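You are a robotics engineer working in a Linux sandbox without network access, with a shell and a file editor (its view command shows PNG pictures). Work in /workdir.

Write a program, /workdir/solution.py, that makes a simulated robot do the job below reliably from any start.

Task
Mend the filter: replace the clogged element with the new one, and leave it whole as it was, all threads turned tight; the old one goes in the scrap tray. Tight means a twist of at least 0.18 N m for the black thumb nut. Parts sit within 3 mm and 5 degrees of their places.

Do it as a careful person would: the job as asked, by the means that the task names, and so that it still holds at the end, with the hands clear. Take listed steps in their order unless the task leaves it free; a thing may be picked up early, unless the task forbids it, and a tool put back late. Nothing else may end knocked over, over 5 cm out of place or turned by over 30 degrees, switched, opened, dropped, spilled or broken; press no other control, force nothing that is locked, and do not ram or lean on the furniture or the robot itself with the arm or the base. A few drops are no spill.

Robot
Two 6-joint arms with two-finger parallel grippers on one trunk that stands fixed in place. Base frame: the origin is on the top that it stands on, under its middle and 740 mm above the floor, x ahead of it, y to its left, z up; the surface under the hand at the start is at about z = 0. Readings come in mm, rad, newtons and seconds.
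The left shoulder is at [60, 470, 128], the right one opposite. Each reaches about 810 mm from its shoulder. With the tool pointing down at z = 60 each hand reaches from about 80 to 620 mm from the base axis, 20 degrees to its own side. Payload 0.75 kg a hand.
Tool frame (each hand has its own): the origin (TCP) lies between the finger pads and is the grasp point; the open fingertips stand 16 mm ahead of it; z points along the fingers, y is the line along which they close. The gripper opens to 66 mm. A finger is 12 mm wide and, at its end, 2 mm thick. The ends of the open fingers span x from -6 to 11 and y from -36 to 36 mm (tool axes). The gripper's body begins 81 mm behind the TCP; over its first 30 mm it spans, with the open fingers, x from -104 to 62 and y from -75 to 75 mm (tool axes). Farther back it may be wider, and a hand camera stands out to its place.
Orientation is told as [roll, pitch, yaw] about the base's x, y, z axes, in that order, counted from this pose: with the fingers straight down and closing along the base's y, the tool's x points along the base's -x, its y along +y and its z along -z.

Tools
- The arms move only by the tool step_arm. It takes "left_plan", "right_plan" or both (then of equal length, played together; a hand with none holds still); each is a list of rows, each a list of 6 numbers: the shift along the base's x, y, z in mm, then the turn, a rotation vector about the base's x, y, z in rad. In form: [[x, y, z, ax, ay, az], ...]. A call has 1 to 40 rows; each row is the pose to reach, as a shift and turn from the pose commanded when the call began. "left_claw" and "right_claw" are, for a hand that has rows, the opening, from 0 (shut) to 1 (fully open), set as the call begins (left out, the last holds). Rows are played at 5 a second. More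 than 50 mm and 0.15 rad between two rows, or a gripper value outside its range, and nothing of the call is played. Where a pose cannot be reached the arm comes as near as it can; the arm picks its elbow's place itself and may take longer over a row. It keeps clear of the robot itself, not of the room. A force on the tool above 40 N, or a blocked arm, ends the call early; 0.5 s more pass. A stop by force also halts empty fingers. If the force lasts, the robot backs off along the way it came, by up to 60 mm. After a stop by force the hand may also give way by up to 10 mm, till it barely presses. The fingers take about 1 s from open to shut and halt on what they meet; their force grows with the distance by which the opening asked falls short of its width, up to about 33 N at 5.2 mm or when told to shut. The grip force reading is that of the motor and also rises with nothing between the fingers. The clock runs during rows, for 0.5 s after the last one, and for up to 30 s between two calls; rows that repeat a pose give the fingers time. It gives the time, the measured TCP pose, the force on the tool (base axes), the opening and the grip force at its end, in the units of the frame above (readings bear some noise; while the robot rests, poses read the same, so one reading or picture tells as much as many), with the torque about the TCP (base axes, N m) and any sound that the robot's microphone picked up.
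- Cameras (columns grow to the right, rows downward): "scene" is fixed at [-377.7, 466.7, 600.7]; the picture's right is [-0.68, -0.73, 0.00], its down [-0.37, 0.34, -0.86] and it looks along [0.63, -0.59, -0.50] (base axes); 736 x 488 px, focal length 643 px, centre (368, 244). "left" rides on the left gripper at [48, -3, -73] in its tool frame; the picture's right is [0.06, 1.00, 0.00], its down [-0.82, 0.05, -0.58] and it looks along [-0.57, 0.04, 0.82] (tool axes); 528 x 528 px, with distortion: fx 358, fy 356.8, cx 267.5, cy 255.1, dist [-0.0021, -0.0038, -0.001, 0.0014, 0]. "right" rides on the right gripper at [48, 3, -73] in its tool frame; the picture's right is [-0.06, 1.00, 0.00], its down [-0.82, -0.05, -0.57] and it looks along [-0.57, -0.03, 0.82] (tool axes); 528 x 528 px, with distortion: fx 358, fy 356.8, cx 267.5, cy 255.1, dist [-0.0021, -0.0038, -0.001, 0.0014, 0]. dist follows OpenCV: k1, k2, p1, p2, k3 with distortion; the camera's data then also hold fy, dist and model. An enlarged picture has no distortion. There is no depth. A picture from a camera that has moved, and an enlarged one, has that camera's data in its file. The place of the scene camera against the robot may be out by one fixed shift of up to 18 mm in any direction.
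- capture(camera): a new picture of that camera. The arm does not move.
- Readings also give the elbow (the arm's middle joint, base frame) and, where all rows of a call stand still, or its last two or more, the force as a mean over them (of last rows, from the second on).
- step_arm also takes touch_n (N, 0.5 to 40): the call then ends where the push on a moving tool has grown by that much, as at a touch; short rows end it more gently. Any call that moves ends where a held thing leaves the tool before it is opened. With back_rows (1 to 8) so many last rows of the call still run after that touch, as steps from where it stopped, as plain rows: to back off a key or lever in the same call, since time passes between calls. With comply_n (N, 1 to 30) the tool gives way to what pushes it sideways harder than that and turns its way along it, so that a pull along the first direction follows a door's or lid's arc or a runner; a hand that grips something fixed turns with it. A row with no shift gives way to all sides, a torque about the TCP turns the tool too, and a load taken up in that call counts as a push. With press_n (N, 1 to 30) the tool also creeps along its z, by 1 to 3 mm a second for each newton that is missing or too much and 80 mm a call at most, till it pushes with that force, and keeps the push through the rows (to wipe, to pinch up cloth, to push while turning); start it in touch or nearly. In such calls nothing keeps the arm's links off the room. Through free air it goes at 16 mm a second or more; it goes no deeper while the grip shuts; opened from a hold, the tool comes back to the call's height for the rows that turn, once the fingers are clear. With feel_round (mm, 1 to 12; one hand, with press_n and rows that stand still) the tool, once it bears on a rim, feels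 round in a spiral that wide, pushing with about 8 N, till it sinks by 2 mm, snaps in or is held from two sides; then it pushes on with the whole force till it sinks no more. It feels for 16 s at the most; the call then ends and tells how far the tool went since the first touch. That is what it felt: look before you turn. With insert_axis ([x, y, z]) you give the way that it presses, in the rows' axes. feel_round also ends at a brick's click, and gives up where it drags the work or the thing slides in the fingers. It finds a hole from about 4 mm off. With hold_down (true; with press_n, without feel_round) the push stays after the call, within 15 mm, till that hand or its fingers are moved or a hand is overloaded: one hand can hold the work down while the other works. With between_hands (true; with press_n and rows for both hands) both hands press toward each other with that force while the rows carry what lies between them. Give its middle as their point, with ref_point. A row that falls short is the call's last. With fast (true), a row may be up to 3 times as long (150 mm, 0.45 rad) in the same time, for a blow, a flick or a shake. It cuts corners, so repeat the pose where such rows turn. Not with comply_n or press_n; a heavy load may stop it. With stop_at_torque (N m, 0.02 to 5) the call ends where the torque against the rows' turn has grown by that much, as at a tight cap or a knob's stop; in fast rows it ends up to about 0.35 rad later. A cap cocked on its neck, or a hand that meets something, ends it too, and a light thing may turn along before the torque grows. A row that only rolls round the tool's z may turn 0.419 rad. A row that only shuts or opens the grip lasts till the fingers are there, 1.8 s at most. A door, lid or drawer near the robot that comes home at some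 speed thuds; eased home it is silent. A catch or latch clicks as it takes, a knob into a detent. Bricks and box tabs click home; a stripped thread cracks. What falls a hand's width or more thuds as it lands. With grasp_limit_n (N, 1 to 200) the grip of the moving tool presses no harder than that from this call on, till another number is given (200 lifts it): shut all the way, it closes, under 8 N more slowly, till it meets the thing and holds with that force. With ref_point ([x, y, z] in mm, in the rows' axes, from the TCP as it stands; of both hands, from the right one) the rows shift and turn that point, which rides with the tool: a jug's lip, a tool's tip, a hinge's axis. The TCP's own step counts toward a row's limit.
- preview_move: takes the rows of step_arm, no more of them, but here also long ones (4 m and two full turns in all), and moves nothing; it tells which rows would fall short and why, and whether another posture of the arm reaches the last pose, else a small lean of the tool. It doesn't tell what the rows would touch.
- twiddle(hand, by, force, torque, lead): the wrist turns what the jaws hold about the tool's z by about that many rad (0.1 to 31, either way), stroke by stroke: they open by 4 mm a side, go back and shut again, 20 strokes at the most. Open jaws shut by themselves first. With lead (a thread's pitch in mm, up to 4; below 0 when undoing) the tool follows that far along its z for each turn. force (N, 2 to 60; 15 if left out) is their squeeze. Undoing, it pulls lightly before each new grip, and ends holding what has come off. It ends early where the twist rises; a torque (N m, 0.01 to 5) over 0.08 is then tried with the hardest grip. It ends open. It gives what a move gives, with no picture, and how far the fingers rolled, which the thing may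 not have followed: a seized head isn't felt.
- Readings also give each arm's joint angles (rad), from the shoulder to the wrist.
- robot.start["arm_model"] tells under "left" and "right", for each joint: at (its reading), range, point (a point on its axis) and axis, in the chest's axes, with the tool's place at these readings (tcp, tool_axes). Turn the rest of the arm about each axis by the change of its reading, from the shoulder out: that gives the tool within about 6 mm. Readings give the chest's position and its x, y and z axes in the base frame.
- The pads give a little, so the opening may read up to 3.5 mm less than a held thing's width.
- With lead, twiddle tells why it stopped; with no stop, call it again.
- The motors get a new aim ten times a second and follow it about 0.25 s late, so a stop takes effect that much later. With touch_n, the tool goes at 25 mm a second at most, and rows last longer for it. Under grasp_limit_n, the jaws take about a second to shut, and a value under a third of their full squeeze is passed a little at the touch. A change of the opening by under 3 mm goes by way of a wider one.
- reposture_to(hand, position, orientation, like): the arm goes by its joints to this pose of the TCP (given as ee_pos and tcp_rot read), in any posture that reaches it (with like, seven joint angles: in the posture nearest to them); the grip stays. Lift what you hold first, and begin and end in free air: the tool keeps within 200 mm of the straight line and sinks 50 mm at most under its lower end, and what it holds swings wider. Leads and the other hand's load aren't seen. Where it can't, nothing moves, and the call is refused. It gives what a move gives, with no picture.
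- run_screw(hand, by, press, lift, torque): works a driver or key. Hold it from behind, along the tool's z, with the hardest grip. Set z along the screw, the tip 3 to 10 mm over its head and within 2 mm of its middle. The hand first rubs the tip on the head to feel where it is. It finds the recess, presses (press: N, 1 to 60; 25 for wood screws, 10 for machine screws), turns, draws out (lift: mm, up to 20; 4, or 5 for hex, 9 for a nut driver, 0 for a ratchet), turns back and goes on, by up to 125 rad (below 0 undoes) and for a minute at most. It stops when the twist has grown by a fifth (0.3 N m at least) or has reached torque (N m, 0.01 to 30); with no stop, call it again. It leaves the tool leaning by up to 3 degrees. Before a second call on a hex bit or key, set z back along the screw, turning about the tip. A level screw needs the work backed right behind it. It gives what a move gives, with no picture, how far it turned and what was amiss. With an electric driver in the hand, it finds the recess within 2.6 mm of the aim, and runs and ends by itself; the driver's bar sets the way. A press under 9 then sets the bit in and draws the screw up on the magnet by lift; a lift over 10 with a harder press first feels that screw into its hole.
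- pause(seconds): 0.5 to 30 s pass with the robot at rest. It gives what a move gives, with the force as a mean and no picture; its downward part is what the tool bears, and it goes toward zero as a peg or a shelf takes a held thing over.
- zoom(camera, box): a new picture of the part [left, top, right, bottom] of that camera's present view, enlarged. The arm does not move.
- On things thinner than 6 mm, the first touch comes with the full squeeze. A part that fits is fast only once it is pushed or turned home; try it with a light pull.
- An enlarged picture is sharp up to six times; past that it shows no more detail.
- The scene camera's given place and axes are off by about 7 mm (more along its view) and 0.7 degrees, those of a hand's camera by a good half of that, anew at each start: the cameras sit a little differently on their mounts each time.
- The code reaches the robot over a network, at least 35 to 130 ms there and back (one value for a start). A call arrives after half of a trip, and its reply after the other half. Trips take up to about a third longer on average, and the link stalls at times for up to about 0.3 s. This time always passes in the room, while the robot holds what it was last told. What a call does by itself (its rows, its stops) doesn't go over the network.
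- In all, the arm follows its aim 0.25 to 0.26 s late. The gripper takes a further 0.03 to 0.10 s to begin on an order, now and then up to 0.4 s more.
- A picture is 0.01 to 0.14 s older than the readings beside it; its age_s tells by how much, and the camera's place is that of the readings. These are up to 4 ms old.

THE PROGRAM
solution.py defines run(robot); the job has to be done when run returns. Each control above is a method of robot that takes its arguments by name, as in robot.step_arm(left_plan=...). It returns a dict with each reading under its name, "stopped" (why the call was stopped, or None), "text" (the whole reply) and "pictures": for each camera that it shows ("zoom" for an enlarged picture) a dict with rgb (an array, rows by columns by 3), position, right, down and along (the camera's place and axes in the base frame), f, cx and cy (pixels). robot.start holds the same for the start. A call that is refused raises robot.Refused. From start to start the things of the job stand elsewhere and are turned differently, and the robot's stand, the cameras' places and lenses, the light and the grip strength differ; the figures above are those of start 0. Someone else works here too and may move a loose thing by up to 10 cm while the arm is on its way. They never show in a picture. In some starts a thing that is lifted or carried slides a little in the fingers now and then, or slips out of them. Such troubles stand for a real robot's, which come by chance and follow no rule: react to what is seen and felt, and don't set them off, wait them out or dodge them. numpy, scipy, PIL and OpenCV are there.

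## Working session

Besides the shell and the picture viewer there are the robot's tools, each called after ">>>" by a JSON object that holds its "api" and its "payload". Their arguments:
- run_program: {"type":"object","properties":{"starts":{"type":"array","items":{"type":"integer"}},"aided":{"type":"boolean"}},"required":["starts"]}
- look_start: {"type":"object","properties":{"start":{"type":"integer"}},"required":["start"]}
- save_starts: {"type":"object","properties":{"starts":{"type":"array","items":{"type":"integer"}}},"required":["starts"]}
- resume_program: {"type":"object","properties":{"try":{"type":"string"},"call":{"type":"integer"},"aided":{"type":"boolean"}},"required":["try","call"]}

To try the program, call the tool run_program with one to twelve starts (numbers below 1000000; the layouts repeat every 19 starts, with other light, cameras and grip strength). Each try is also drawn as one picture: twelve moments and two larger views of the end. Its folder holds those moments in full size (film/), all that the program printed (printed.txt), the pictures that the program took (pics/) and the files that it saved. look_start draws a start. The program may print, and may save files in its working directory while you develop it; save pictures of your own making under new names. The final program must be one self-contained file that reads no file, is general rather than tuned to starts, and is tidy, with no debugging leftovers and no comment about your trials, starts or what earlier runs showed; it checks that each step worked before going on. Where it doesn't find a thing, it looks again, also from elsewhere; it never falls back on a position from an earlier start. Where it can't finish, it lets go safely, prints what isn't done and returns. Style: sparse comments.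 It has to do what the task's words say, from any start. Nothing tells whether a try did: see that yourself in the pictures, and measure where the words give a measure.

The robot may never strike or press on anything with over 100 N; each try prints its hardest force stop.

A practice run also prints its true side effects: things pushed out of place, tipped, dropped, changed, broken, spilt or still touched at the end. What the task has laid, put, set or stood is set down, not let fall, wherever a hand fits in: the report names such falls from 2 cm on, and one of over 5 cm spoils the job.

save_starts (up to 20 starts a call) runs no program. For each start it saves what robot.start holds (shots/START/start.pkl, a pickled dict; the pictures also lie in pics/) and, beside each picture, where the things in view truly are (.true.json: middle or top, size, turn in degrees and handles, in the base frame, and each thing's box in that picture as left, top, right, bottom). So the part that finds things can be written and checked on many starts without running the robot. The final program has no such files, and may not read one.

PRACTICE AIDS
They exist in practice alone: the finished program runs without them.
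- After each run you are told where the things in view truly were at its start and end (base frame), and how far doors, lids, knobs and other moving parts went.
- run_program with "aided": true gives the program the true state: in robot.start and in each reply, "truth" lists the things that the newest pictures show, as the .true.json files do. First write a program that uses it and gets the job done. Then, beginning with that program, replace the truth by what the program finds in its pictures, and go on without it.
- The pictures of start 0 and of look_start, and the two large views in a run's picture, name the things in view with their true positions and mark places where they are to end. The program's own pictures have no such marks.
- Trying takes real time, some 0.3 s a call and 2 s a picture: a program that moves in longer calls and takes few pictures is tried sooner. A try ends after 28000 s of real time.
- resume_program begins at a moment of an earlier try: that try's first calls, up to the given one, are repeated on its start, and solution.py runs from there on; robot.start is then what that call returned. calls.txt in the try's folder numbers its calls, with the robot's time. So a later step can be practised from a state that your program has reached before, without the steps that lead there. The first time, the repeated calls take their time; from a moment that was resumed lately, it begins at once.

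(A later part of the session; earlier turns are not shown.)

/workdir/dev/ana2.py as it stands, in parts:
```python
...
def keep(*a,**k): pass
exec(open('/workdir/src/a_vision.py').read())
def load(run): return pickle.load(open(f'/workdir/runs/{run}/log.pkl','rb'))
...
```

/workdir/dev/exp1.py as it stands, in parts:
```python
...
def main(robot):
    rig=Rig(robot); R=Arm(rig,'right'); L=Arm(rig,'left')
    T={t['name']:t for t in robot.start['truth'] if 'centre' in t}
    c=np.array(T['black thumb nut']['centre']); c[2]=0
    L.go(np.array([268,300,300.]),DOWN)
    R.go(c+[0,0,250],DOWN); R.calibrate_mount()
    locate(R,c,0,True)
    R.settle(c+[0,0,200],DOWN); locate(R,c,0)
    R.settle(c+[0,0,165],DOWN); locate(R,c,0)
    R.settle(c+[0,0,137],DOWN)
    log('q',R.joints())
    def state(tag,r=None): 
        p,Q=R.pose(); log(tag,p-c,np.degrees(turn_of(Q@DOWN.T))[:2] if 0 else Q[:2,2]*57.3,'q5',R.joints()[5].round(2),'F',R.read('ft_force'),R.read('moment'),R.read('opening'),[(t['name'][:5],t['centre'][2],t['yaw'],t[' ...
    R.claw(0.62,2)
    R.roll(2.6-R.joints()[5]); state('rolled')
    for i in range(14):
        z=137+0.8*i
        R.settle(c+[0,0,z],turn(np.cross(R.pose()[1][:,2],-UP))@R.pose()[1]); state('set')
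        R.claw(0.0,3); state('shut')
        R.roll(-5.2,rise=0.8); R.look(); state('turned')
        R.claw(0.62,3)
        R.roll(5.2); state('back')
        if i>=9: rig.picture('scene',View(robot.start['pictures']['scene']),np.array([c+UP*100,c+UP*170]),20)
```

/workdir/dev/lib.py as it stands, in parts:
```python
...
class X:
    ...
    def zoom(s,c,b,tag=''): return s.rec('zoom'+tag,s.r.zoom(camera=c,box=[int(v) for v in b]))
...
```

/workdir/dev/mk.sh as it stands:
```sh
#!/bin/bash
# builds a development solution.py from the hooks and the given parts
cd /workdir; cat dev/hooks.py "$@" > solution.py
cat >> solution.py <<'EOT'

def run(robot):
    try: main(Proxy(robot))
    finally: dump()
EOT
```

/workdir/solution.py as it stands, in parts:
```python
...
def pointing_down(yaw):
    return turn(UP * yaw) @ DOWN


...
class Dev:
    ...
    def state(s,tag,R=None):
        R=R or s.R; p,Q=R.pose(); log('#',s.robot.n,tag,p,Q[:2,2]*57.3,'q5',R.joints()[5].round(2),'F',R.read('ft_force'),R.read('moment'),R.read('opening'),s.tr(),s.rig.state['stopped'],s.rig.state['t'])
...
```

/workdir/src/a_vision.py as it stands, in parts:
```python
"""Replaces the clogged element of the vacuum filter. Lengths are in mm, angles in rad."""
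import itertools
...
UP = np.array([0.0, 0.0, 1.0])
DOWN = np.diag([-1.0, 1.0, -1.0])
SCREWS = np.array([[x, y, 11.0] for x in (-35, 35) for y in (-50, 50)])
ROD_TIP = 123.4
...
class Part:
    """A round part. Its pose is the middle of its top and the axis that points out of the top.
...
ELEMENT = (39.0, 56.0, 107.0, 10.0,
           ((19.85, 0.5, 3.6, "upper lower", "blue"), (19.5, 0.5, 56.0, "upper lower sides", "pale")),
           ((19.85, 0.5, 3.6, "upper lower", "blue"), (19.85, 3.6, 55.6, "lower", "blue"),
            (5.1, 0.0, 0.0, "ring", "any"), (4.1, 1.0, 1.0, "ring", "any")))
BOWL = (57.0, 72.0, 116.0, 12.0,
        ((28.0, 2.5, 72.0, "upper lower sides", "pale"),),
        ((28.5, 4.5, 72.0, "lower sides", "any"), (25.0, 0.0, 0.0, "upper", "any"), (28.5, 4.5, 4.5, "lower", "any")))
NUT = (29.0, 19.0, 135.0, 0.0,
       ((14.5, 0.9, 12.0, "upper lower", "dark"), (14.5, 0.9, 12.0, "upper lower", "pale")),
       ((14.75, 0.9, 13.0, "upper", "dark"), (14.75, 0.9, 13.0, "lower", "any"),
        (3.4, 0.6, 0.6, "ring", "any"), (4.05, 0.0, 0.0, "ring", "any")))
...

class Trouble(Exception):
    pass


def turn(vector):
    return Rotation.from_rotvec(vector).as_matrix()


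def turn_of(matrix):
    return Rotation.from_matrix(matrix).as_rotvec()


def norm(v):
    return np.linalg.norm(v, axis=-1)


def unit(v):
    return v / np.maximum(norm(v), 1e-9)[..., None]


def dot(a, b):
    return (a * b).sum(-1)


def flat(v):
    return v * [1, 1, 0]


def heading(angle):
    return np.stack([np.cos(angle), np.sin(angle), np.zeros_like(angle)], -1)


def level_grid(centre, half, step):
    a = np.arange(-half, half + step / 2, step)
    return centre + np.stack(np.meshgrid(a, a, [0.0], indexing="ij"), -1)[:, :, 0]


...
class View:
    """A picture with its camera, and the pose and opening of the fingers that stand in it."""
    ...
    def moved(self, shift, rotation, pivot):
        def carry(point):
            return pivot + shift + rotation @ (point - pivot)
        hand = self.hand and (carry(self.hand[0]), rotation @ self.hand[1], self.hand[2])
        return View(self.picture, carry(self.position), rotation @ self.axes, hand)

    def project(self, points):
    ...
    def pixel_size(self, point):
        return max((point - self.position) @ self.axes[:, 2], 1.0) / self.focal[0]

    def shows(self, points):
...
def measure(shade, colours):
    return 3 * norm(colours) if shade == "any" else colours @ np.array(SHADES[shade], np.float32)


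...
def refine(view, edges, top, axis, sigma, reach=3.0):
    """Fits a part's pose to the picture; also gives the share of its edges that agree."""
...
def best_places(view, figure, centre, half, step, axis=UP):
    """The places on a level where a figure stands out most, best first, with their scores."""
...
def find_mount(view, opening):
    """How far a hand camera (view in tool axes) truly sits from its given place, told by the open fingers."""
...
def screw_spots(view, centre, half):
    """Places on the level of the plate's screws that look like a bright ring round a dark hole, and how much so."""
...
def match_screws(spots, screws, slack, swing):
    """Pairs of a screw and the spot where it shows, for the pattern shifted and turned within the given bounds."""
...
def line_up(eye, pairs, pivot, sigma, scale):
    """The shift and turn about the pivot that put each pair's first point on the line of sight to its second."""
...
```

```bash
cd /workdir; cat > src/b_arm.py <<'E'


class Rig:
    """The robot and its latest readings."""

    def __init__(self, robot):
        self.robot, self.state = robot, robot.start

    def step(self, **arguments):
        self.state = self.robot.step_arm(**arguments)
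        return self.state["stopped"]

    def picture(self, camera, box=None):
        if box is None:
            return self.robot.capture(camera=camera)["pictures"][camera]
        return self.robot.zoom(camera=camera, box=box)["pictures"]["zoom"]


class Arm:
    """One arm. Poses are true ones: the readings, corrected by joint offsets that its camera has measured."""
    DEAD_BAND = np.array([1.5, 12.0, 5.0, 1.0, 1.0, 1.0]) * 1e-3

    def __init__(self, rig, side):
        self.rig, self.side = rig, side
        model = rig.robot.start["arm_model"][side]
        self.used = [j for j, axis in enumerate(model["axis"]) if np.any(axis)]
        chest = np.array(rig.state["chest position"])
        self.axes = unit(np.array(model["axis"])[self.used])
        self.pivots = np.array(model["point"])[self.used] + chest
        self.zero, self.limits = np.array(model["at"])[self.used], np.array(model["range"])[self.used]
        self.tcp = np.array(model["tcp"]) + chest
        self.tool = Rotation.from_matrix(np.array(model["tool_axes"]).T).as_matrix()
        self.offsets, self.slack, self.mount = np.zeros(6), np.zeros(6), np.zeros(3)
        self.eye = self.load = self.load_top = self.load_axis = None

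    def read(self, name):
        return np.array(self.rig.state[f"{self.side}_{name}"], float)

    def chain(self, q):
        """The tool's position, rotation and Jacobian at the given joint angles."""
        rotation, shift, axes, pivots = np.eye(3), np.zeros(3), [], []
        for axis, pivot, own in zip(self.axes, self.pivots, turn(self.axes * (q - self.zero)[:, None])):
            axes.append(rotation @ axis)
            pivots.append(rotation @ pivot + shift)
            shift = shift + rotation @ (pivot - own @ pivot)
            rotation = rotation @ own
        tcp = rotation @ self.tcp + shift
        return tcp, rotation @ self.tool, np.vstack([np.cross(axes, tcp - np.array(pivots)).T, np.transpose(axes)])

    def solve(self, position, rotation, q):
        """Joint angles for a pose, from q on; None where there are none."""
        scale = np.array([1, 1, 1, 200, 200, 200])
        for _ in range(40):
            p, r, jac = self.chain(q)
            error = np.r_[position - p, turn_of(rotation @ r.T)] * scale
            if norm(error) < 0.02:
                return q
            jac = jac * scale[:, None]
            step = np.linalg.solve(jac.T @ jac + 20 * np.eye(6), jac.T @ error)
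            q = q + step * min(1.0, 0.4 / abs(step).max())
        return None

    def posture(self, position, rotation):
        """Joint angles for a pose that lies well within reach, else None."""
        q = self.solve(position, rotation, self.zero)
        if q is None:
            return None
        q[5] = (q[5] + np.pi) % (2 * np.pi) - np.pi
        margin = np.array([0.1, 0.05, 0.45, 0.1, 0.05, 0.2])
        return q if np.all((q - self.offsets > self.limits[:, 0] + margin) & (q - self.offsets < self.limits[:, 1] - margin)) else None

    def within_reach(self, position, rotation):
        """The position, drawn toward the shoulder as far as need be."""
        for _ in range(30):
            if self.posture(position, rotation) is not None:
                return position
            position = position - 8 * unit(position - self.pivots[1] - UP * (position[2] - self.pivots[1, 2]) * 0.7)
        raise Trouble(f"a pose is out of the {self.side} arm's reach")

    def bearing(self, position):
        return np.arctan2(*(position - self.pivots[0])[1::-1])

    def joints(self):
        """The joint readings are coarse; the tool's read pose refines them."""
        q = self.read("joint angles")[self.used]
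        p, r, jac = self.chain(q)
        rotation = Rotation.from_euler("xyz", self.read("tcp_rot")).as_matrix() @ DOWN
        weight = 1 / np.array([0.12] * 3 + [0.002] * 3)
        error, jac = np.r_[self.read("ee_pos") - p, turn_of(rotation @ r.T)] * weight, jac * weight[:, None]
        return q + np.linalg.solve(jac.T @ jac + np.eye(6) / 0.0007 ** 2, jac.T @ error) + self.offsets

    def pose(self):
        return self.chain(self.joints())[:2]

    def correct(self, shift, rotation, pivot):
        """Takes note that the hand truly stands so much shifted and turned about the pivot."""
        q = self.joints()
        p, r, _ = self.chain(q)
        true = self.solve(pivot + shift + rotation @ (p - pivot), rotation @ r, q)
        if true is not None:
            self.offsets = self.offsets + true - q

    def follow(self, path, claw=None, **options):
        """Plays a path of joint angles, with each joint's dead band taken up beforehand. Tells why it stopped, if so."""
        if claw is not None:
            options[f"{self.side}_claw"] = float(np.clip(claw / 66, 0, 1))
        for first in range(0, len(path), 40):
            q, slack, rows = self.joints() - self.offsets, self.slack, []
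            aim_p, aim_r, _ = self.chain(q + slack)
            for new in np.array(path[first:first + 40]) - self.offsets:
                slack = np.where(abs(new - q) > 5e-4, self.DEAD_BAND * np.sign(new - q), slack)
                q = new
                p, r, _ = self.chain(q + slack)
                rows.append([*(p - aim_p), *turn_of(r @ aim_r.T)])
            stopped = self.rig.step(**{f"{self.side}_plan": np.round(rows, 5).tolist()}, **options)
            self.slack = np.clip(q + slack - self.joints() + self.offsets, -self.DEAD_BAND, self.DEAD_BAND)
            if self.load and self.read("opening") < self.load.width - 12:
                part, self.load = self.load, None
                raise Slipped(f"the {part.name} slipped out of the fingers")
            if stopped:
                return stopped
        return None

    def go(self, position, rotation=None, pace=25.0, **options):
        """Moves along a straight line; pace is the longest row."""
        path = [self.joints()]
        p0, r0, _ = self.chain(path[0])
        rotation = r0 if rotation is None else rotation
        roll = 0.0
        if norm(turn_of(rotation @ r0.T)) > 0.5 and self.posture(position, rotation) is not None:
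            roll = self.posture(position, rotation)[5] - path[0][5]
        spin = turn_of(rotation @ turn(-UP * roll) @ r0.T)
        count = int(np.ceil(1.5 * max(norm(position - p0) / pace, (norm(spin) + abs(roll)) / 0.1, 0.1)))
        for t in np.linspace(0, 1, count + 1)[1:]:
            t = t * t * (3 - 2 * t)
            path.append(self.solve(p0 + t * (position - p0), turn(t * spin) @ r0 @ turn(UP * t * roll), path[-1]))
            if path[-1] is None:
                raise Trouble(f"a move leads out of the {self.side} arm's reach")
        return self.follow(path[1:], **options)

    def rise(self, height, **options):
        p, r = self.pose()
        return self.go(p + UP * height, r, **options)

    def settle(self, position, rotation, tolerance=0.5, height=1.5, point=np.zeros(3), tries=8):
        """Brings a point of the tool (tool axes) to where it lies in the given pose; the wrist does the last bit."""
        if norm(self.pose()[0] - position) > 6 + height or norm(turn_of(rotation @ self.pose()[1].T)) > 0.04:
            self.go(position, rotation, pace=15)
        weight = np.array([1, 1, 0.5, 50, 50, 30])
        for _ in range(tries):
            q = self.joints()
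            p, r, jac = self.chain(q)
            jac[:3] += np.cross(jac[3:].T, r @ point).T
            error = np.r_[position + rotation @ point - p - r @ point, turn_of(rotation @ r.T)]
            log('      settle', error[:3], np.degrees(error[3:]))  #D
            near = abs(error[2]) < height and norm(error[3:5]) < 0.02 and norm(error[:2]) < 2.5
            if near and norm(error[:2]) < tolerance:
                return True
            if near and r[2, 2] < -0.97:
                step = np.r_[0, 0, 0, np.linalg.solve(jac[:2, 3:5], error[:2]), 0]
            else:
                if abs(np.linalg.solve(jac, error)[1]) < 0.004:
                    jac[:, 1] = 0
                jac *= weight[:, None]
                step = np.linalg.solve(jac.T @ jac + 200 * np.eye(6), jac.T @ (error * weight))
            self.follow([q + 0.85 * step] * 2)
        return False

    def roll(self, angle, pace=0.4, **options):
        """Turns the last joint alone, clockwise as seen from behind the tool."""
        t = np.linspace(0, angle, int(np.ceil(abs(angle) / pace)) + 1)[1:]
        return self.follow(self.joints() + t[:, None] * np.eye(6)[5], **options)

    def claw(self, opening, **options):
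        travel = abs(opening - self.read("opening")) if opening else 20
        return self.follow([self.joints()] * int(2 + travel / 15), claw=opening, **options)

    def look(self, points=None, margin=4.0):
        """A picture of the hand's camera, enlarged round the points if any are given."""
        q = self.joints()
        (read_p, read_r, _), (p, r, _) = self.chain(q - self.offsets), self.chain(q)
        box = None
        if points is not None:
            view = self.eye.moved(p + r @ self.mount, r, np.zeros(3))
            pixels, margin = view.project(points), margin / view.pixel_size(points.mean(0))
            low, high = np.maximum(pixels.min(0) - margin, 0), np.minimum(pixels.max(0) + margin, view.size)
            half = view.size / 2 * np.clip(((high - low) / view.size).max(), 1 / 6, 1)
            middle = np.clip((low + high) / 2, half, view.size - half)
            box = np.r_[middle - half, middle + half].round().astype(int).tolist()
        view = View(self.rig.picture(self.side, box)).moved(p - read_p + r @ self.mount, r @ read_r.T, read_p)
        view.hand = p, r, float(self.read("opening"))
        return view

    def measure_mount(self):
        p, r, _ = self.chain(self.joints() - self.offsets)
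        self.eye = View(self.rig.picture(self.side)).moved(-p, r.T, p)
        self.mount, share = find_mount(self.eye, float(self.read("opening")))
        log('mount', self.side, self.mount, round(share, 2))  #D
        return share > 0.7
E
python - <<'E'
s=open('/workdir/src/a_vision.py').read()
s=s.replace('''class Trouble(Exception):
    pass
''','''class Trouble(Exception):
    pass


class Slipped(Trouble):
    pass
''')
s=s.replace('''def level_grid(''','''def pointing_down(yaw, lean=0.0):
    return turn(UP * yaw) @ turn([0, -lean, 0]) @ DOWN


def onto(a, b):
    """The least rotation that takes the direction a to b."""
    across = np.cross(a, b)
    return turn(unit(across) * np.arctan2(norm(across), a @ b))


def level_grid(''')
open('/workdir/src/a_vision.py','w').write(s)
E
cat > src/c_job.py <<'E'


def hand_points():
    """Points on the underside of the open hand, in tool axes."""
    points = [[x, y, -81] for x in np.linspace(-104, 62, 9) for y in np.linspace(-75, 75, 8)]
    points += [[x, y, -55] for x in (30, 50, 70) for y in (-22, 0, 22)]
    for z, xs, ys in ((16, (-3, 11), (33, 37)), (0, (-6, 16), (33, 43)), (-25, (-10, 22), (33, 52)), (-55, (-15, 30), (33, 70))):
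        points += [[x, side * y, z] for x in xs for y in ys for side in (-1, 1)]
    return np.array(points, float)


class Table:
    """Which places of the table were seen to be bare (1), covered (-1) or not at all (0)."""
    STEP = 5.0

    def __init__(self):
        self.cells = level_grid(np.array([250.0, 0, 0]), 450, self.STEP)
        self.state = np.zeros(self.cells.shape[:2], int)

    def note(self, view, anew=False):
        colours = view.colours(self.cells, 1.5)
        bare, seen = measure("pale", colours) < -0.9 * (colours.mean(-1) + 15), view.shows(self.cells)
        self.state[seen & ~bare & ((self.state == 0) | anew)] = -1
        self.state[seen & bare] = 1

    def distance(self, point):
        return norm(flat(self.cells - point))

    def room(self):
        return ndimage.distance_transform_edt(~ndimage.binary_opening(self.state < 1, np.ones((2, 2)))) * self.STEP

    def relief(self):
        """Whatever covers the table is taken to rise steeply from its edge."""
        return np.clip(1.4 * self.STEP * (ndimage.distance_transform_edt(self.state < 0) - 1), 0, 265)


class Job:
    HAND = hand_points()
    LOOKOUTS = {"right": [(240, -40), (130, -40), (120, -200), (250, -200), (130, -340), (260, -340)],
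                "left": [(240, 130), (130, 130), (130, 280), (250, 280), (200, 30)]}
    LOOKOUT_HEIGHT = 285.0
    GRIP_POINT = np.array([4.0, 0, 0])

    def __init__(self, robot):
        self.rig, self.table = Rig(robot), Table()
        self.right, self.left = Arm(self.rig, "right"), Arm(self.rig, "left")
        self.nut, self.bowl = Part("thumb nut", *NUT), Part("bowl", *BOWL)
        self.old, self.new = Part("clogged element", *ELEMENT), Part("new element", *ELEMENT, fitted=False)
        self.parts = [self.nut, self.bowl, self.old, self.new]
        self.centre, self.yaw, self.tray = None, 0.0, None

    # Getting about

    def heights(self, spare=None):
        """How high things stand on each place of the table, leaving one part out."""
        heights = self.table.relief()
        if spare is not None and not spare.fitted:
            heights[self.table.distance(spare.top) < 45] = 0
        columns = [(np.zeros(3), 45, 70), (np.zeros(3), 20, 200)]
        if self.centre is not None:
            heights[self.table.distance(self.centre) < 110] = 0
            columns += [(self.centre, 66, 45), (self.centre, 5, ROD_TIP)]
        if self.tray is not None:
            heights[self.table.distance(self.tray) < 130] = 0
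            columns.append((self.tray, 100, 35))
        columns += [(part.top, part.width / 2 + 3, part.top[2]) for part in self.parts if part.top is not None and part is not spare]
        for place, radius, height in columns:
            heights = np.where(self.table.distance(place) < radius, np.maximum(heights, height), heights)
        return heights

    def clearance(self, position, rotation, heights):
        near = (heights > 0) & (self.table.distance(position) < 190)
        gaps = (position + self.HAND @ rotation.T)[:, None] - (self.table.cells[near] + UP * heights[near][:, None])
        gaps[..., 2] = np.maximum(gaps[..., 2], 0)
        return norm(gaps).min(initial=100)

    def travel(self, arm, position, rotation, **options):
        """Goes up as far as the things on the way ask for, across, and down."""
        p, r = arm.pose()
        way, cells = flat(position - p), self.table.cells
        if norm(way) > 15 or norm(turn_of(rotation @ r.T)) > 0.3:
            along = np.clip(dot(cells - p, way) / max(way @ way, 1), 0, 1)
            aside, heights = norm(flat(cells - p - along[..., None] * way)), self.heights()
            hang = max(16, arm.load.height + arm.load_top[2]) if arm.load else 16
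            level = min(max(heights[aside < 45].max(initial=0) + hang + 18, heights[aside < 125].max(initial=0) - 35), 290)
            if p[2] < level - 5:
                arm.go(arm.within_reach(flat(p) + UP * level, r), r, **options)
            if position[2] < level - 5:
                arm.go(arm.within_reach(flat(position) + UP * level, rotation), rotation, **options)
        arm.go(position, rotation, **options)
        if self.rig.state["stopped"]:
            raise Trouble(f"the {arm.side} arm was stopped on its way")

    def rest(self, arm):
        side = np.sign(arm.pivots[0, 1])
        self.travel(arm, np.array([240, side * 350, self.LOOKOUT_HEIGHT]), DOWN, claw=66)

    def lookouts(self, arm):
        for x, y in self.LOOKOUTS[arm.side]:
            self.travel(arm, arm.within_reach(np.array([x, y, self.LOOKOUT_HEIGHT]), DOWN), DOWN)
            yield arm.look()

    # The filter

    def screws(self):
        return self.centre + SCREWS @ turn(UP * self.yaw).T

    def sight_filter(self, arm, mark, slack, swing, least):
        """The filter's shift and turn about the rod's tip as the hand's camera sees it, or None.

        The screws lie in one plane, so the part that stands highest (the mark) is needed to tell the tilt.
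        """
        tip, wide = self.centre + UP * ROD_TIP, slack > 5
        top = self.centre + UP * mark.seat if mark else tip
        view = arm.look(np.vstack([self.screws(), top + UP * 15]), 6 + slack * 0.6)
        pairs = match_screws(screw_spots(view, self.centre, 70 + slack), self.screws(), slack, swing)
        keep('view', name='filter', view=view.__dict__, centre=self.centre, pairs=pairs, truth=self.rig.robot.truth)  #D
        if len(pairs) < least:
            log('   screws', len(pairs))  #D
            return None
        sigma = np.array([20, 20, 20, 0.06, 0.06, 0.06 + swing]) if wide else np.array([0.7, 0.7, 0.7, 0.003, 0.003, 0.004])
        scale = 0.06 + 0.2 * view.pixel_size(self.centre)
        shift, rotation, _ = line_up(view.position, pairs, tip, sigma, scale)
        if mark:
            seen = view.moved(-rotation.T @ shift, rotation.T, tip)
            places = best_places(seen, mark.figure[:1], top, 16 if wide else 3, 1.0)
            found, _, share = refine(seen, mark.edges, places[0][0] if places else top, UP, [2, 2, 0.3, 0.01, 0.01, 0.01], 2)
            log('   mark', mark.name, found - top, round(share, 2))  #D
            if share < 0.5:
                return None
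            pairs.append((top, tip + shift + rotation @ (found - tip)))
        shift, rotation, misfit = line_up(view.position, pairs, tip, sigma, scale)
        log('   filter', len(pairs), shift, np.degrees(turn_of(rotation)), round(misfit, 2))  #D
        return (shift, rotation) if misfit < 1.5 and rotation[2, 2] > 0.98 else None

    def find_filter(self):
        """Finds the filter by its nut and its screws; its upright axis and its foot correct the arm's tilt and height."""
        arm = self.right
        for view in self.lookouts(arm):
            for place, score in best_places(view, self.nut.figure[:1], flat(view.position) + [60, 0, self.nut.seat], 170, 2.5)[:2]:
                log('nut?', place, round(score, 2))  #D
                if score < 0.6 or arm.posture(flat(place) + UP * 210, DOWN) is None:
                    continue
                self.centre, self.yaw = flat(place), 0.0
                arm.go(self.centre + UP * 210, DOWN)
                sight = self.sight_filter(arm, self.nut, 35, np.pi / 2, 3)
                if sight:
                    (shift, rotation), p = sight, arm.pose()[0]
                    level = onto(rotation[:, 2], UP)
                    foot = p + level @ (self.centre + UP * ROD_TIP + shift - rotation[:, 2] * ROD_TIP - p)
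                    arm.correct(-UP * foot[2], level, p)
                    self.centre, self.yaw = flat(foot), turn_of(level @ rotation)[2]
                    for part in (self.nut, self.bowl, self.old):
                        part.top, part.axis = self.centre + UP * part.seat, UP
                    log('filter at', self.centre, np.degrees(self.yaw))  #D
                    return
                self.centre = None
        raise Trouble("the filter was not found")

    def take_bearings(self, arm, mark=None, wide=False):
        """Corrects the arm's pose by the filter."""
        sight = self.sight_filter(arm, mark, *((40, 0.2) if wide else (4, 0.03)), 2)
        if sight:
            shift, rotation = sight
            arm.correct(-rotation.T @ shift, rotation.T, self.centre + UP * ROD_TIP)
        return bool(sight)

    def square_up(self, arm, mark, rotation):
        """Takes the arm's bearings with an empty hand, from another place where the first look fails."""
        for back, height in ((0, 60), (25, 80), (-10, 40)):
            back += 30 * abs(np.sin(np.arctan2(-rotation[1, 0], -rotation[0, 0]) - self.yaw))
            place = self.centre + UP * (mark.seat + height) + back * unit(flat(rotation[:, 0]))
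            self.travel(arm, arm.within_reach(place, rotation), rotation, claw=66)
            if self.take_bearings(arm, mark, wide=True):
                return True
        return False

    # Loose parts

    def spy(self, view, part, near, half):
        """Looks for a part that stands on the table."""
        for top, score in best_places(view, part.figure, flat(near) + UP * part.height, half, np.clip(half / 25, 1.5, 3.0))[:3]:
            if score > 0.6 and norm(flat(top - self.centre)) > 50 and (self.tray is None or part is self.old or norm(flat(top - self.tray)) > 60):
                top, _, share = refine(view, part.edges, top, UP, [3, 3, 2, 0.01, 0.01, 0.01])
                log('   spy', part.name, top, round(score, 2), round(share, 2), truth_of(self, part))  #D
                if share > 0.5:
                    part.top, part.axis, part.fitted = top, UP, False
                    return True
        return False

    def seek(self, arm, part):
        if part.top is not None:
            rotation = pointing_down(arm.bearing(part.top) / 2)
            self.travel(arm, arm.within_reach(flat(part.top) + UP * 210 - 10 * rotation[:, 0], rotation), rotation, claw=66)
            if self.spy(arm.look(), part, part.top, 120):
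                return
        for view in self.lookouts(arm):
            if self.spy(view, part, view.position + [90, 0, 0], 240):
                return
        raise Trouble(f"the {part.name} was not found")

    def extent(self, part, top, axis):
        ring = heading(np.arange(8) * np.pi / 4) @ onto(UP, axis).T * part.width * 0.55
        return np.vstack([top + ring, top - axis * part.height + ring])

    def pinpoint(self, arm, part, slack):
        view = arm.look(self.extent(part, part.top, part.axis), slack + 4)
        keep('view', name='pinpoint', view=view.__dict__, part=part.name, top=part.top, truth=self.rig.robot.truth)  #D
        if not part.fitted:
            return self.spy(view, part, part.top, slack)
        top, _, share = refine(view, part.edges, part.top, UP, [1.5, 1.5, 1, 0.01, 0.01, 0.01])
        log('   pinpoint', part.name, top - self.centre, round(share, 2), truth_of(self, part))  #D
        part.top = top if share > 0.5 else part.top
        return share > 0.5

    def grip_position(self, part, rotation):
        return part.top - part.grip_depth * part.axis - rotation @ self.GRIP_POINT

    def best_rotation(self, arm, places, spare=None):
        """The hand's rotation that reaches all the places and keeps clear of things at the first."""
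        heights, bearing, best = self.heights(spare), arm.bearing(places[0]), (-np.inf, None)
        for lean in np.arange(0, 0.7, 0.1):
            for yaw in bearing + (np.arange(-8, 9) * np.pi / 12 if lean == 0 else np.array([-0.3, 0, 0.3])):
                rotation = pointing_down(yaw, lean)
                score = min(self.clearance(places[0], rotation, heights), 25) - 30 * lean - 2 * abs(yaw - (self.yaw if arm is self.right else bearing))
                if score > best[0] and all(arm.posture(place, rotation) is not None for place in places):
                    best = score, rotation
        if best[1] is None:
            raise Trouble(f"a place is out of the {arm.side} arm's reach")
        return best[1]

    def pick(self, arm, part, rotation=None):
        for _ in range(4):
            if not part.fitted:
                self.seek(arm, part)
                grip = part.top - UP * part.grip_depth
                rotation = self.best_rotation(arm, [grip, grip + UP * 60], part)
            hover = UP * (part.grip_depth + 32)
            self.travel(arm, self.grip_position(part, rotation) + hover, rotation, claw=66)
            if not self.pinpoint(arm, part, 20):
                part.fitted = False
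                continue
            arm.settle(self.grip_position(part, rotation) + hover, rotation, 1.2, 6)
            if not arm.go(self.grip_position(part, rotation) + UP * 2, rotation, pace=10, touch_n=20) and self.pinpoint(arm, part, 8):
                arm.settle(self.grip_position(part, rotation), rotation, 0.8)
                if self.grasp(arm, part):
                    return
            arm.claw(66)
            arm.rise(hover[2])
        raise Trouble(f"the {part.name} could not be gripped")

    def grasp(self, arm, part):
        arm.claw(0)
        log('grasp', part.name, arm.read("opening"))  #D
        if abs(arm.read("opening") - part.width + 1) > 4:
            return False
        p, r = arm.pose()
        arm.load, arm.load_top, arm.load_axis = part, (part.top - p) @ r * [1, 0, 1], part.axis @ r
        return True

    def lift(self, arm):
        """Lifts the gripped part straight off the rod or the table."""
        part = arm.load
        height = ROD_TIP + 14 - (part.top[2] - part.height) if part.fitted else 25
        on_rod, part.fitted, part.top = part.fitted, False, None
        p, r = arm.pose()
        if arm.go(p + UP * height, r, pace=8 if on_rod else 12):
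            raise Trouble(f"the {part.name} is stuck")

    def measure_load(self, arm):
        """Measures how the held part sits in the fingers."""
        part, (p, r) = arm.load, arm.pose()
        top, axis = p + r @ arm.load_top, r @ arm.load_axis
        view = arm.look(self.extent(part, top, axis), 8)
        keep('view', name='load', view=view.__dict__, part=part.name, top=top, axis=axis, truth=self.rig.robot.truth)  #D
        top, axis, share = refine(view, part.edges, top, axis, [3, 3, 3, 0.05, 0.05, 0.05])
        log('   load', part.name, (top - p) @ r, np.degrees(axis @ r)[:2], round(share, 2), 'world', top - axis * part.height / 2, truth_of(self, part))  #D
        if share > 0.55:
            arm.load_top, arm.load_axis = (top - p) @ r, axis @ r
        return share > 0.55

    def pose_for(self, arm, foot, rotation):
        """The hand's pose, near the rotation, that holds the part upright with its foot at the place."""
        rotation = onto(rotation @ arm.load_axis, UP) @ rotation
        return foot + UP * arm.load.height - rotation @ arm.load_top, rotation

    def release(self, arm):
        part, (p, r) = arm.load, arm.pose()
        part.top, part.axis, arm.load = p + r @ arm.load_top, UP, None
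        arm.claw(min(66, part.width + 16))
        arm.rise(part.grip_depth + 32, pace=15)

    def set_down(self, arm, foot, rotation):
        self.travel(arm, *self.pose_for(arm, foot + UP * 35, rotation))
        self.measure_load(arm)
        arm.go(*self.pose_for(arm, foot + UP * 10, rotation), pace=10)
        touched = arm.go(*self.pose_for(arm, foot - UP * 14, rotation), pace=2.5, touch_n=8)
        log('   down', touched, arm.pose()[0] - self.pose_for(arm, foot, rotation)[0])  #D
        self.release(arm)

    def free_spot(self, arm, part):
        """A bare place near the filter where the hand has room to set the part down and to take it again."""
        room, heights, cells = self.table.room(), self.heights(), self.table.cells
        room = np.minimum(room, ndimage.distance_transform_edt(heights == 0) * Table.STEP) - part.width / 2
        merit = np.minimum(room, 55) - 0.08 * self.table.distance(self.centre) - 0.03 * self.table.distance(arm.pivots[0])
        merit[(self.table.distance(self.centre) < 125) | (self.table.distance(arm.pivots[0]) < 220) | (cells[..., 0] < 90) | (room < 15)] = -np.inf
        for _ in range(12):
            index = np.unravel_index(merit.argmax(), merit.shape)
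            spot, grip = cells[index], cells[index] + UP * (part.height - part.grip_depth)
            if merit[index] == -np.inf:
                break
            if arm.posture(spot + UP * 200, DOWN) is not None:
                rotation = self.best_rotation(arm, [grip])
                log('   spot', spot, room[index], self.clearance(grip, rotation, heights))  #D
                if self.clearance(grip, rotation, heights) > 12:
                    return spot, rotation
            merit[self.table.distance(spot) < 30] = -np.inf
        raise Trouble(f"there is no room to set the {part.name} down")

    def park(self, arm):
        self.set_down(arm, *self.free_spot(arm, arm.load))

    # The tray

    def spy_tray(self, view, arm):
        cells = self.table.cells + UP * 28
        colours, seen = view.colours(cells, 1.0), view.shows(cells)
        if arm.load:
            p, r = arm.pose()
            hull = cv2.convexHull(view.project(self.extent(arm.load, p + r @ arm.load_top, r @ arm.load_axis)).astype(np.float32))
            seen &= np.array([cv2.pointPolygonTest(hull, pixel, True) < -4 for pixel in view.project(cells).reshape(-1, 2).tolist()]).reshape(seen.shape)
        vote = seen * np.where(measure("orange", colours) > 0.6 * (colours.mean(-1) + 15), 1, -1).astype(np.float32)
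        grid, scores = level_grid(np.zeros(3), 110, Table.STEP), []
        for angle in np.arange(12) * np.pi / 12:
            inside = np.all(abs(grid @ turn(UP * angle))[..., :2] < [65, 80], -1)
            scores.append(cv2.filter2D(vote, -1, (inside / inside.sum()).astype(np.float32)))
        score = np.max(scores, 0)
        keep('view', name='tray', view=view.__dict__, truth=self.rig.robot.truth)  #D
        log('   tray', cells[score > score.max() - 0.01].mean(0), score.max().round(2), [t.get('top') for t in self.rig.robot.truth if 'tray' in t['name']])  #D
        if score.max() > 0.35:
            self.tray = flat(cells[score > score.max() - 0.01].mean(0))
        return score.max() > 0.35

    def find_tray(self, arm):
        if not any(self.spy_tray(view, arm) for view in self.lookouts(arm)):
            raise Trouble("the scrap tray was not found")

    def scrap(self, arm, rotation):
        for _ in range(4):
            place = self.tray
            self.travel(arm, *self.pose_for(arm, place + UP * 125, rotation))
            if not self.spy_tray(arm.look(), arm):
                self.find_tray(arm)
            elif norm(self.tray - place) < 25:
                return self.set_down(arm, self.tray + UP * 4, rotation)
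        raise Trouble("the scrap tray does not stay in its place")

    # On the rod

    def put_on(self, arm):
        part, rotation = arm.load, pointing_down(self.yaw)
        self.travel(arm, *self.pose_for(arm, self.centre + UP * (ROD_TIP + 18), rotation))
        self.take_bearings(arm)
        self.measure_load(arm)
        mouth = part.height - 3 if part is self.bowl else 0
        point = arm.load_top - arm.load_axis * (part.height - mouth)
        if mouth:
            arm.settle(*self.pose_for(arm, self.centre + UP * (ROD_TIP + 8), rotation), 1.5, 5, point)
        foot = self.centre + UP * (ROD_TIP - mouth)
        arm.go(*self.pose_for(arm, foot + UP * 4, rotation), pace=8)
        arm.settle(*self.pose_for(arm, foot + UP * 3, rotation), 0.45, 1.8, point)
        trail(self, arm, 'aimed', point)  #D
        seat = self.centre + UP * (part.seat - part.height)
        if part is self.nut:
            return self.start_thread(arm, rotation)
        stopped = arm.go(*self.pose_for(arm, foot - UP * 9, rotation), pace=2, touch_n=10)
        trail(self, arm, f'entered {stopped}', point)  #D
        stopped = arm.go(*self.pose_for(arm, seat - UP * 8, rotation), pace=4, touch_n=14)
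        trail(self, arm, f'seated {stopped}', point)  #D
        self.release(arm)
        part.fitted, part.top = True, self.centre + UP * part.seat
        self.pinpoint(arm, part, 4)

    def start_thread(self, arm, rotation):
        pass

    def grip_nut(self, arm):
        rotation = arm.pose()[1]
        rotation = onto(rotation[:, 2], -UP) @ rotation
        arm.settle(self.nut.top - rotation @ [1.0, 0, 0], rotation, 0.7, 1.5)
        return self.grasp(arm, self.nut)

    def undo_nut(self):
        arm, nut, rotation = self.right, self.nut, pointing_down(self.yaw)
        if not self.square_up(arm, nut, rotation):
            raise Trouble("the nut was not seen on the filter")
        arm.settle(nut.top + UP * 25, rotation, 1.5, 6)
        arm.go(nut.top + UP * 2, rotation, pace=10, claw=46)
        for stroke in range(14):
            arm.roll(2.6 - arm.joints()[5])
            if not self.grip_nut(arm):
                raise Trouble("the nut could not be gripped")
            trail(self, arm, 'gripped')  #D
            arm.roll(-5.2)
            trail(self, arm, 'turned')  #D
            nut.top = self.centre + UP * min(nut.top[2] + 5.2 / (2 * np.pi), ROD_TIP + nut.height - 1)
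            if stroke >= 6:
                start = arm.pose()[0]
                stopped = arm.rise(12, pace=2.5, touch_n=12)
                trail(self, arm, f'pulled {stopped}')  #D
                if arm.pose()[0][2] > start[2] + 6:
                    return
            arm.load = None
            arm.claw(46)
        raise Trouble("the nut does not come off")

    def prepare(self):
        for arm in (self.left, self.right):
            self.rest(arm)
            if not arm.measure_mount():
                arm.go(arm.pose()[0] - [80, 0, 0])
                arm.measure_mount()
        self.find_filter()
        for view in itertools.islice(self.lookouts(self.right), 5):
            self.table.note(view)
            keep('view', name='survey', view=view.__dict__, truth=self.rig.robot.truth)  #D
            if self.new.top is None:
                self.spy(view, self.new, view.position + [90, 0, 0], 240)

    def take_off_nut(self):
        self.undo_nut()
        self.lift(self.right)
        self.park(self.right)

    def take_off_bowl(self):
        self.pick(self.right, self.bowl, pointing_down(self.yaw))
        self.lift(self.right)
        self.park(self.right)

    def scrap_old(self):
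        arm = self.left
        self.rest(self.right)
        self.find_tray(arm)
        rotation = self.best_rotation(arm, [self.centre + UP * 97, self.centre + UP * 205, self.tray + UP * 180], self.old)
        if not self.square_up(arm, self.old, rotation):
            raise Trouble("the clogged element was not seen on the filter")
        self.pick(arm, self.old, rotation)
        self.lift(arm)
        self.scrap(arm, rotation)
        self.rest(arm)

    def fit(self, part):
        self.pick(self.right, part)
        self.lift(self.right)
        self.put_on(self.right)
E
cat > dev/hooks.py <<'E'
import pickle as _pk, numpy as _np, time as _time
_np.set_printoptions(suppress=True,linewidth=200,precision=2)
LOG=[]; PX=None
def log(*a): print(f'[{PX.n if PX else 0}]',*a,flush=True)
def keep(tag,**k): LOG.append((tag,dict(k,n=PX.n)))
NAMES={'thumb nut':'black thumb nut','bowl':'clear filter bowl','clogged element':'clogged element','new element':'element'}
def truth_of(job,part):
    return [('T',t['centre'],t['tilt'],t['yaw']) for t in PX.truth if t['name']==NAMES[part.name] and 'centre' in t]
def trail(job,arm,tag,point=_np.zeros(3)):
    p,r=arm.pose(); log('  ',tag,p+r@point-job.centre,'tilt',r[:2,2]*57.3,'q5',arm.joints()[5].round(2),'F',arm.read('ft_force'),arm.read('moment'),arm.read('opening'),truth_of(job,arm.load) if arm.load else '','t',job.rig.state['t'])
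class Proxy:
    def __init__(s,r):
        global PX
        s._r=r; s.start=r.start; s.Refused=r.Refused; s.n=0; s.truth=r.start.get('truth',[]); PX=s
    def __getattr__(s,name):
        def f(**k):
            res=getattr(s._r,name)(**k); s.n+=1
            if 'truth' in res: s.truth=res['truth']
            LOG.append((name,dict(n=s.n,args=k,res={a:b for a,b in res.items() if a!='pictures'})))
            if name not in('capture','zoom'):
                extra=[l for l in res['text'].split('\n') if l and not l.startswith(('left_','right_','chest','t:','left joints','right joints'))]
                if res.get('stopped') or extra: log('>>',name,{a:b for a,b in k.items() if 'plan' not in a},'->',res.get('stopped'),extra)
            return res
        return f
def dump(): _pk.dump(LOG,open('log.pkl','wb'))
E
cat > dev/m1.py <<'E'
def main(robot):
    job=Job(robot)
    job.prepare(); job.take_off_nut(); job.take_off_bowl(); job.scrap_old(); job.fit(job.new); job.fit(job.bowl); job.fit(job.nut)
    keep('state',centre=job.centre,yaw=job.yaw,arm={k:v for k,v in job.right.__dict__.items() if k in('offsets','slack','mount','load_top','load_axis')})
E
dev/mk.sh src/a_vision.py src/b_arm.py src/c_job.py dev/m1.py; python -c "import ast;ast.parse(open('solution.py').read())"
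```

```text
(no output)
```

>>> {"api": "run_program", "payload": {"starts": [0], "aided": true}}

```text
start 0: the program crashed; ended at 25 s after 17 calls; force stops 0; side effects: none; picture: runs/011_start0/film.png
truly, at the start (base frame, mm): element middle [258.0, -204.0, 28.0], turned 82.0 degrees; clear filter bowl middle [205.0, -10.0, 80.0], turned -90.0 degrees; black thumb nut middle [205.0, -10.0, 126.0], turned -90.0 degrees; clogged element middle [205.0, -10.0, 79.0], turned -90.0 degrees; scrap tray top [161.0, 153.0, 4.0], turned -62.0 degrees; filter leaflet middle [457.0, -102.0, 133.0], turned -79.0 degrees; scrap tray middle [161.0, 153.0, 18.0], turned -62.0 degrees
truly, at the end (base frame, mm): element middle [258.0, -204.0, 28.0], turned 82.0 degrees; clear filter bowl middle [205.0, -10.0, 80.0], turned -90.0 degrees; black thumb nut middle [205.0, -10.0, 126.0], turned -90.0 degrees; clogged element middle [205.0, -10.0, 79.0], turned -90.0 degrees; scrap tray top [161.0, 153.0, 4.0], turned -62.0 degrees; scrap tray middle [161.0, 153.0, 18.0], turned -62.0 degrees; filter leaflet middle [457.0, -102.0, 133.0], turned -79.0 degrees
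[2] mount left [-1.33 -1.22 -1.35] 0.99
[4] mount right [ 1.12  4.3  -5.04] 0.77
[6] nut? [215.9  -20.25 135.  ] 1.0
[8]    mark thumb nut [-0.4   0.29  0.04] 0.81
[8]    filter 5 [-1.46  4.06 -2.84] [-2.8  -3.06  2.57] 0.02
[8] filter at [209.54 -11.9   -0.  ] 2.573857652595082
[10]    spy new element [ 269.87 -203.51   57.72] 0.99 0.96 [('T', [258.0, -204.0, 28.0], 0, 82.0)]
[17] >> step_arm {} -> stopped in row 11 (right hand): the arm was blocked (upper arm on something outside); the commanded pose is now the measured one ['the right upper arm leant on something, up to 50 N', 'hardest press of base, trunk or arm so far: 48 N', 'stops so far: 1', 'stopped in row 11 (right hand): the arm was blocked (upper arm on something outside); the commanded pose is now the measured one']
Traceback (most recent call last):
  File "solution.py", line 1010, in run
    try: main(Proxy(robot))
         ~~~~^^^^^^^^^^^^^^
  File "solution.py", line 1006, in main
    job.prepare(); job.take_off_nut(); job.take_off_bowl(); job.scrap_old(); job.fit(job.new); job.fit(job.bowl); job.fit(job.nut)
    ~~~~~~~~~~~^^
  File "solution.py", line 972, in prepare
    for view in itertools.islice(self.lookouts(self.right), 5):
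                ~~~~~~~~~~~~~~~~^^^^^^^^^^^^^^^^^^^^^^^^^^^^^^
  File "solution.py", line 648, in lookouts
    self.travel(arm, arm.within_reach(np.array([x, y, self.LOOKOUT_HEIGHT]), DOWN), DOWN)
    ~~~~~~~~~~~^^^^^^^^^^^^^^^^^^^^^^^^^^^^^^^^^^^^^^^^^^^^^^^^^^^^^^^^^^^^^^^^^^^^^^^^^^
  File "solution.py", line 640, in travel
    raise Trouble(f"the {arm.side} arm was stopped on its way")
<run_path>.Trouble: the right arm was stopped on its way
```

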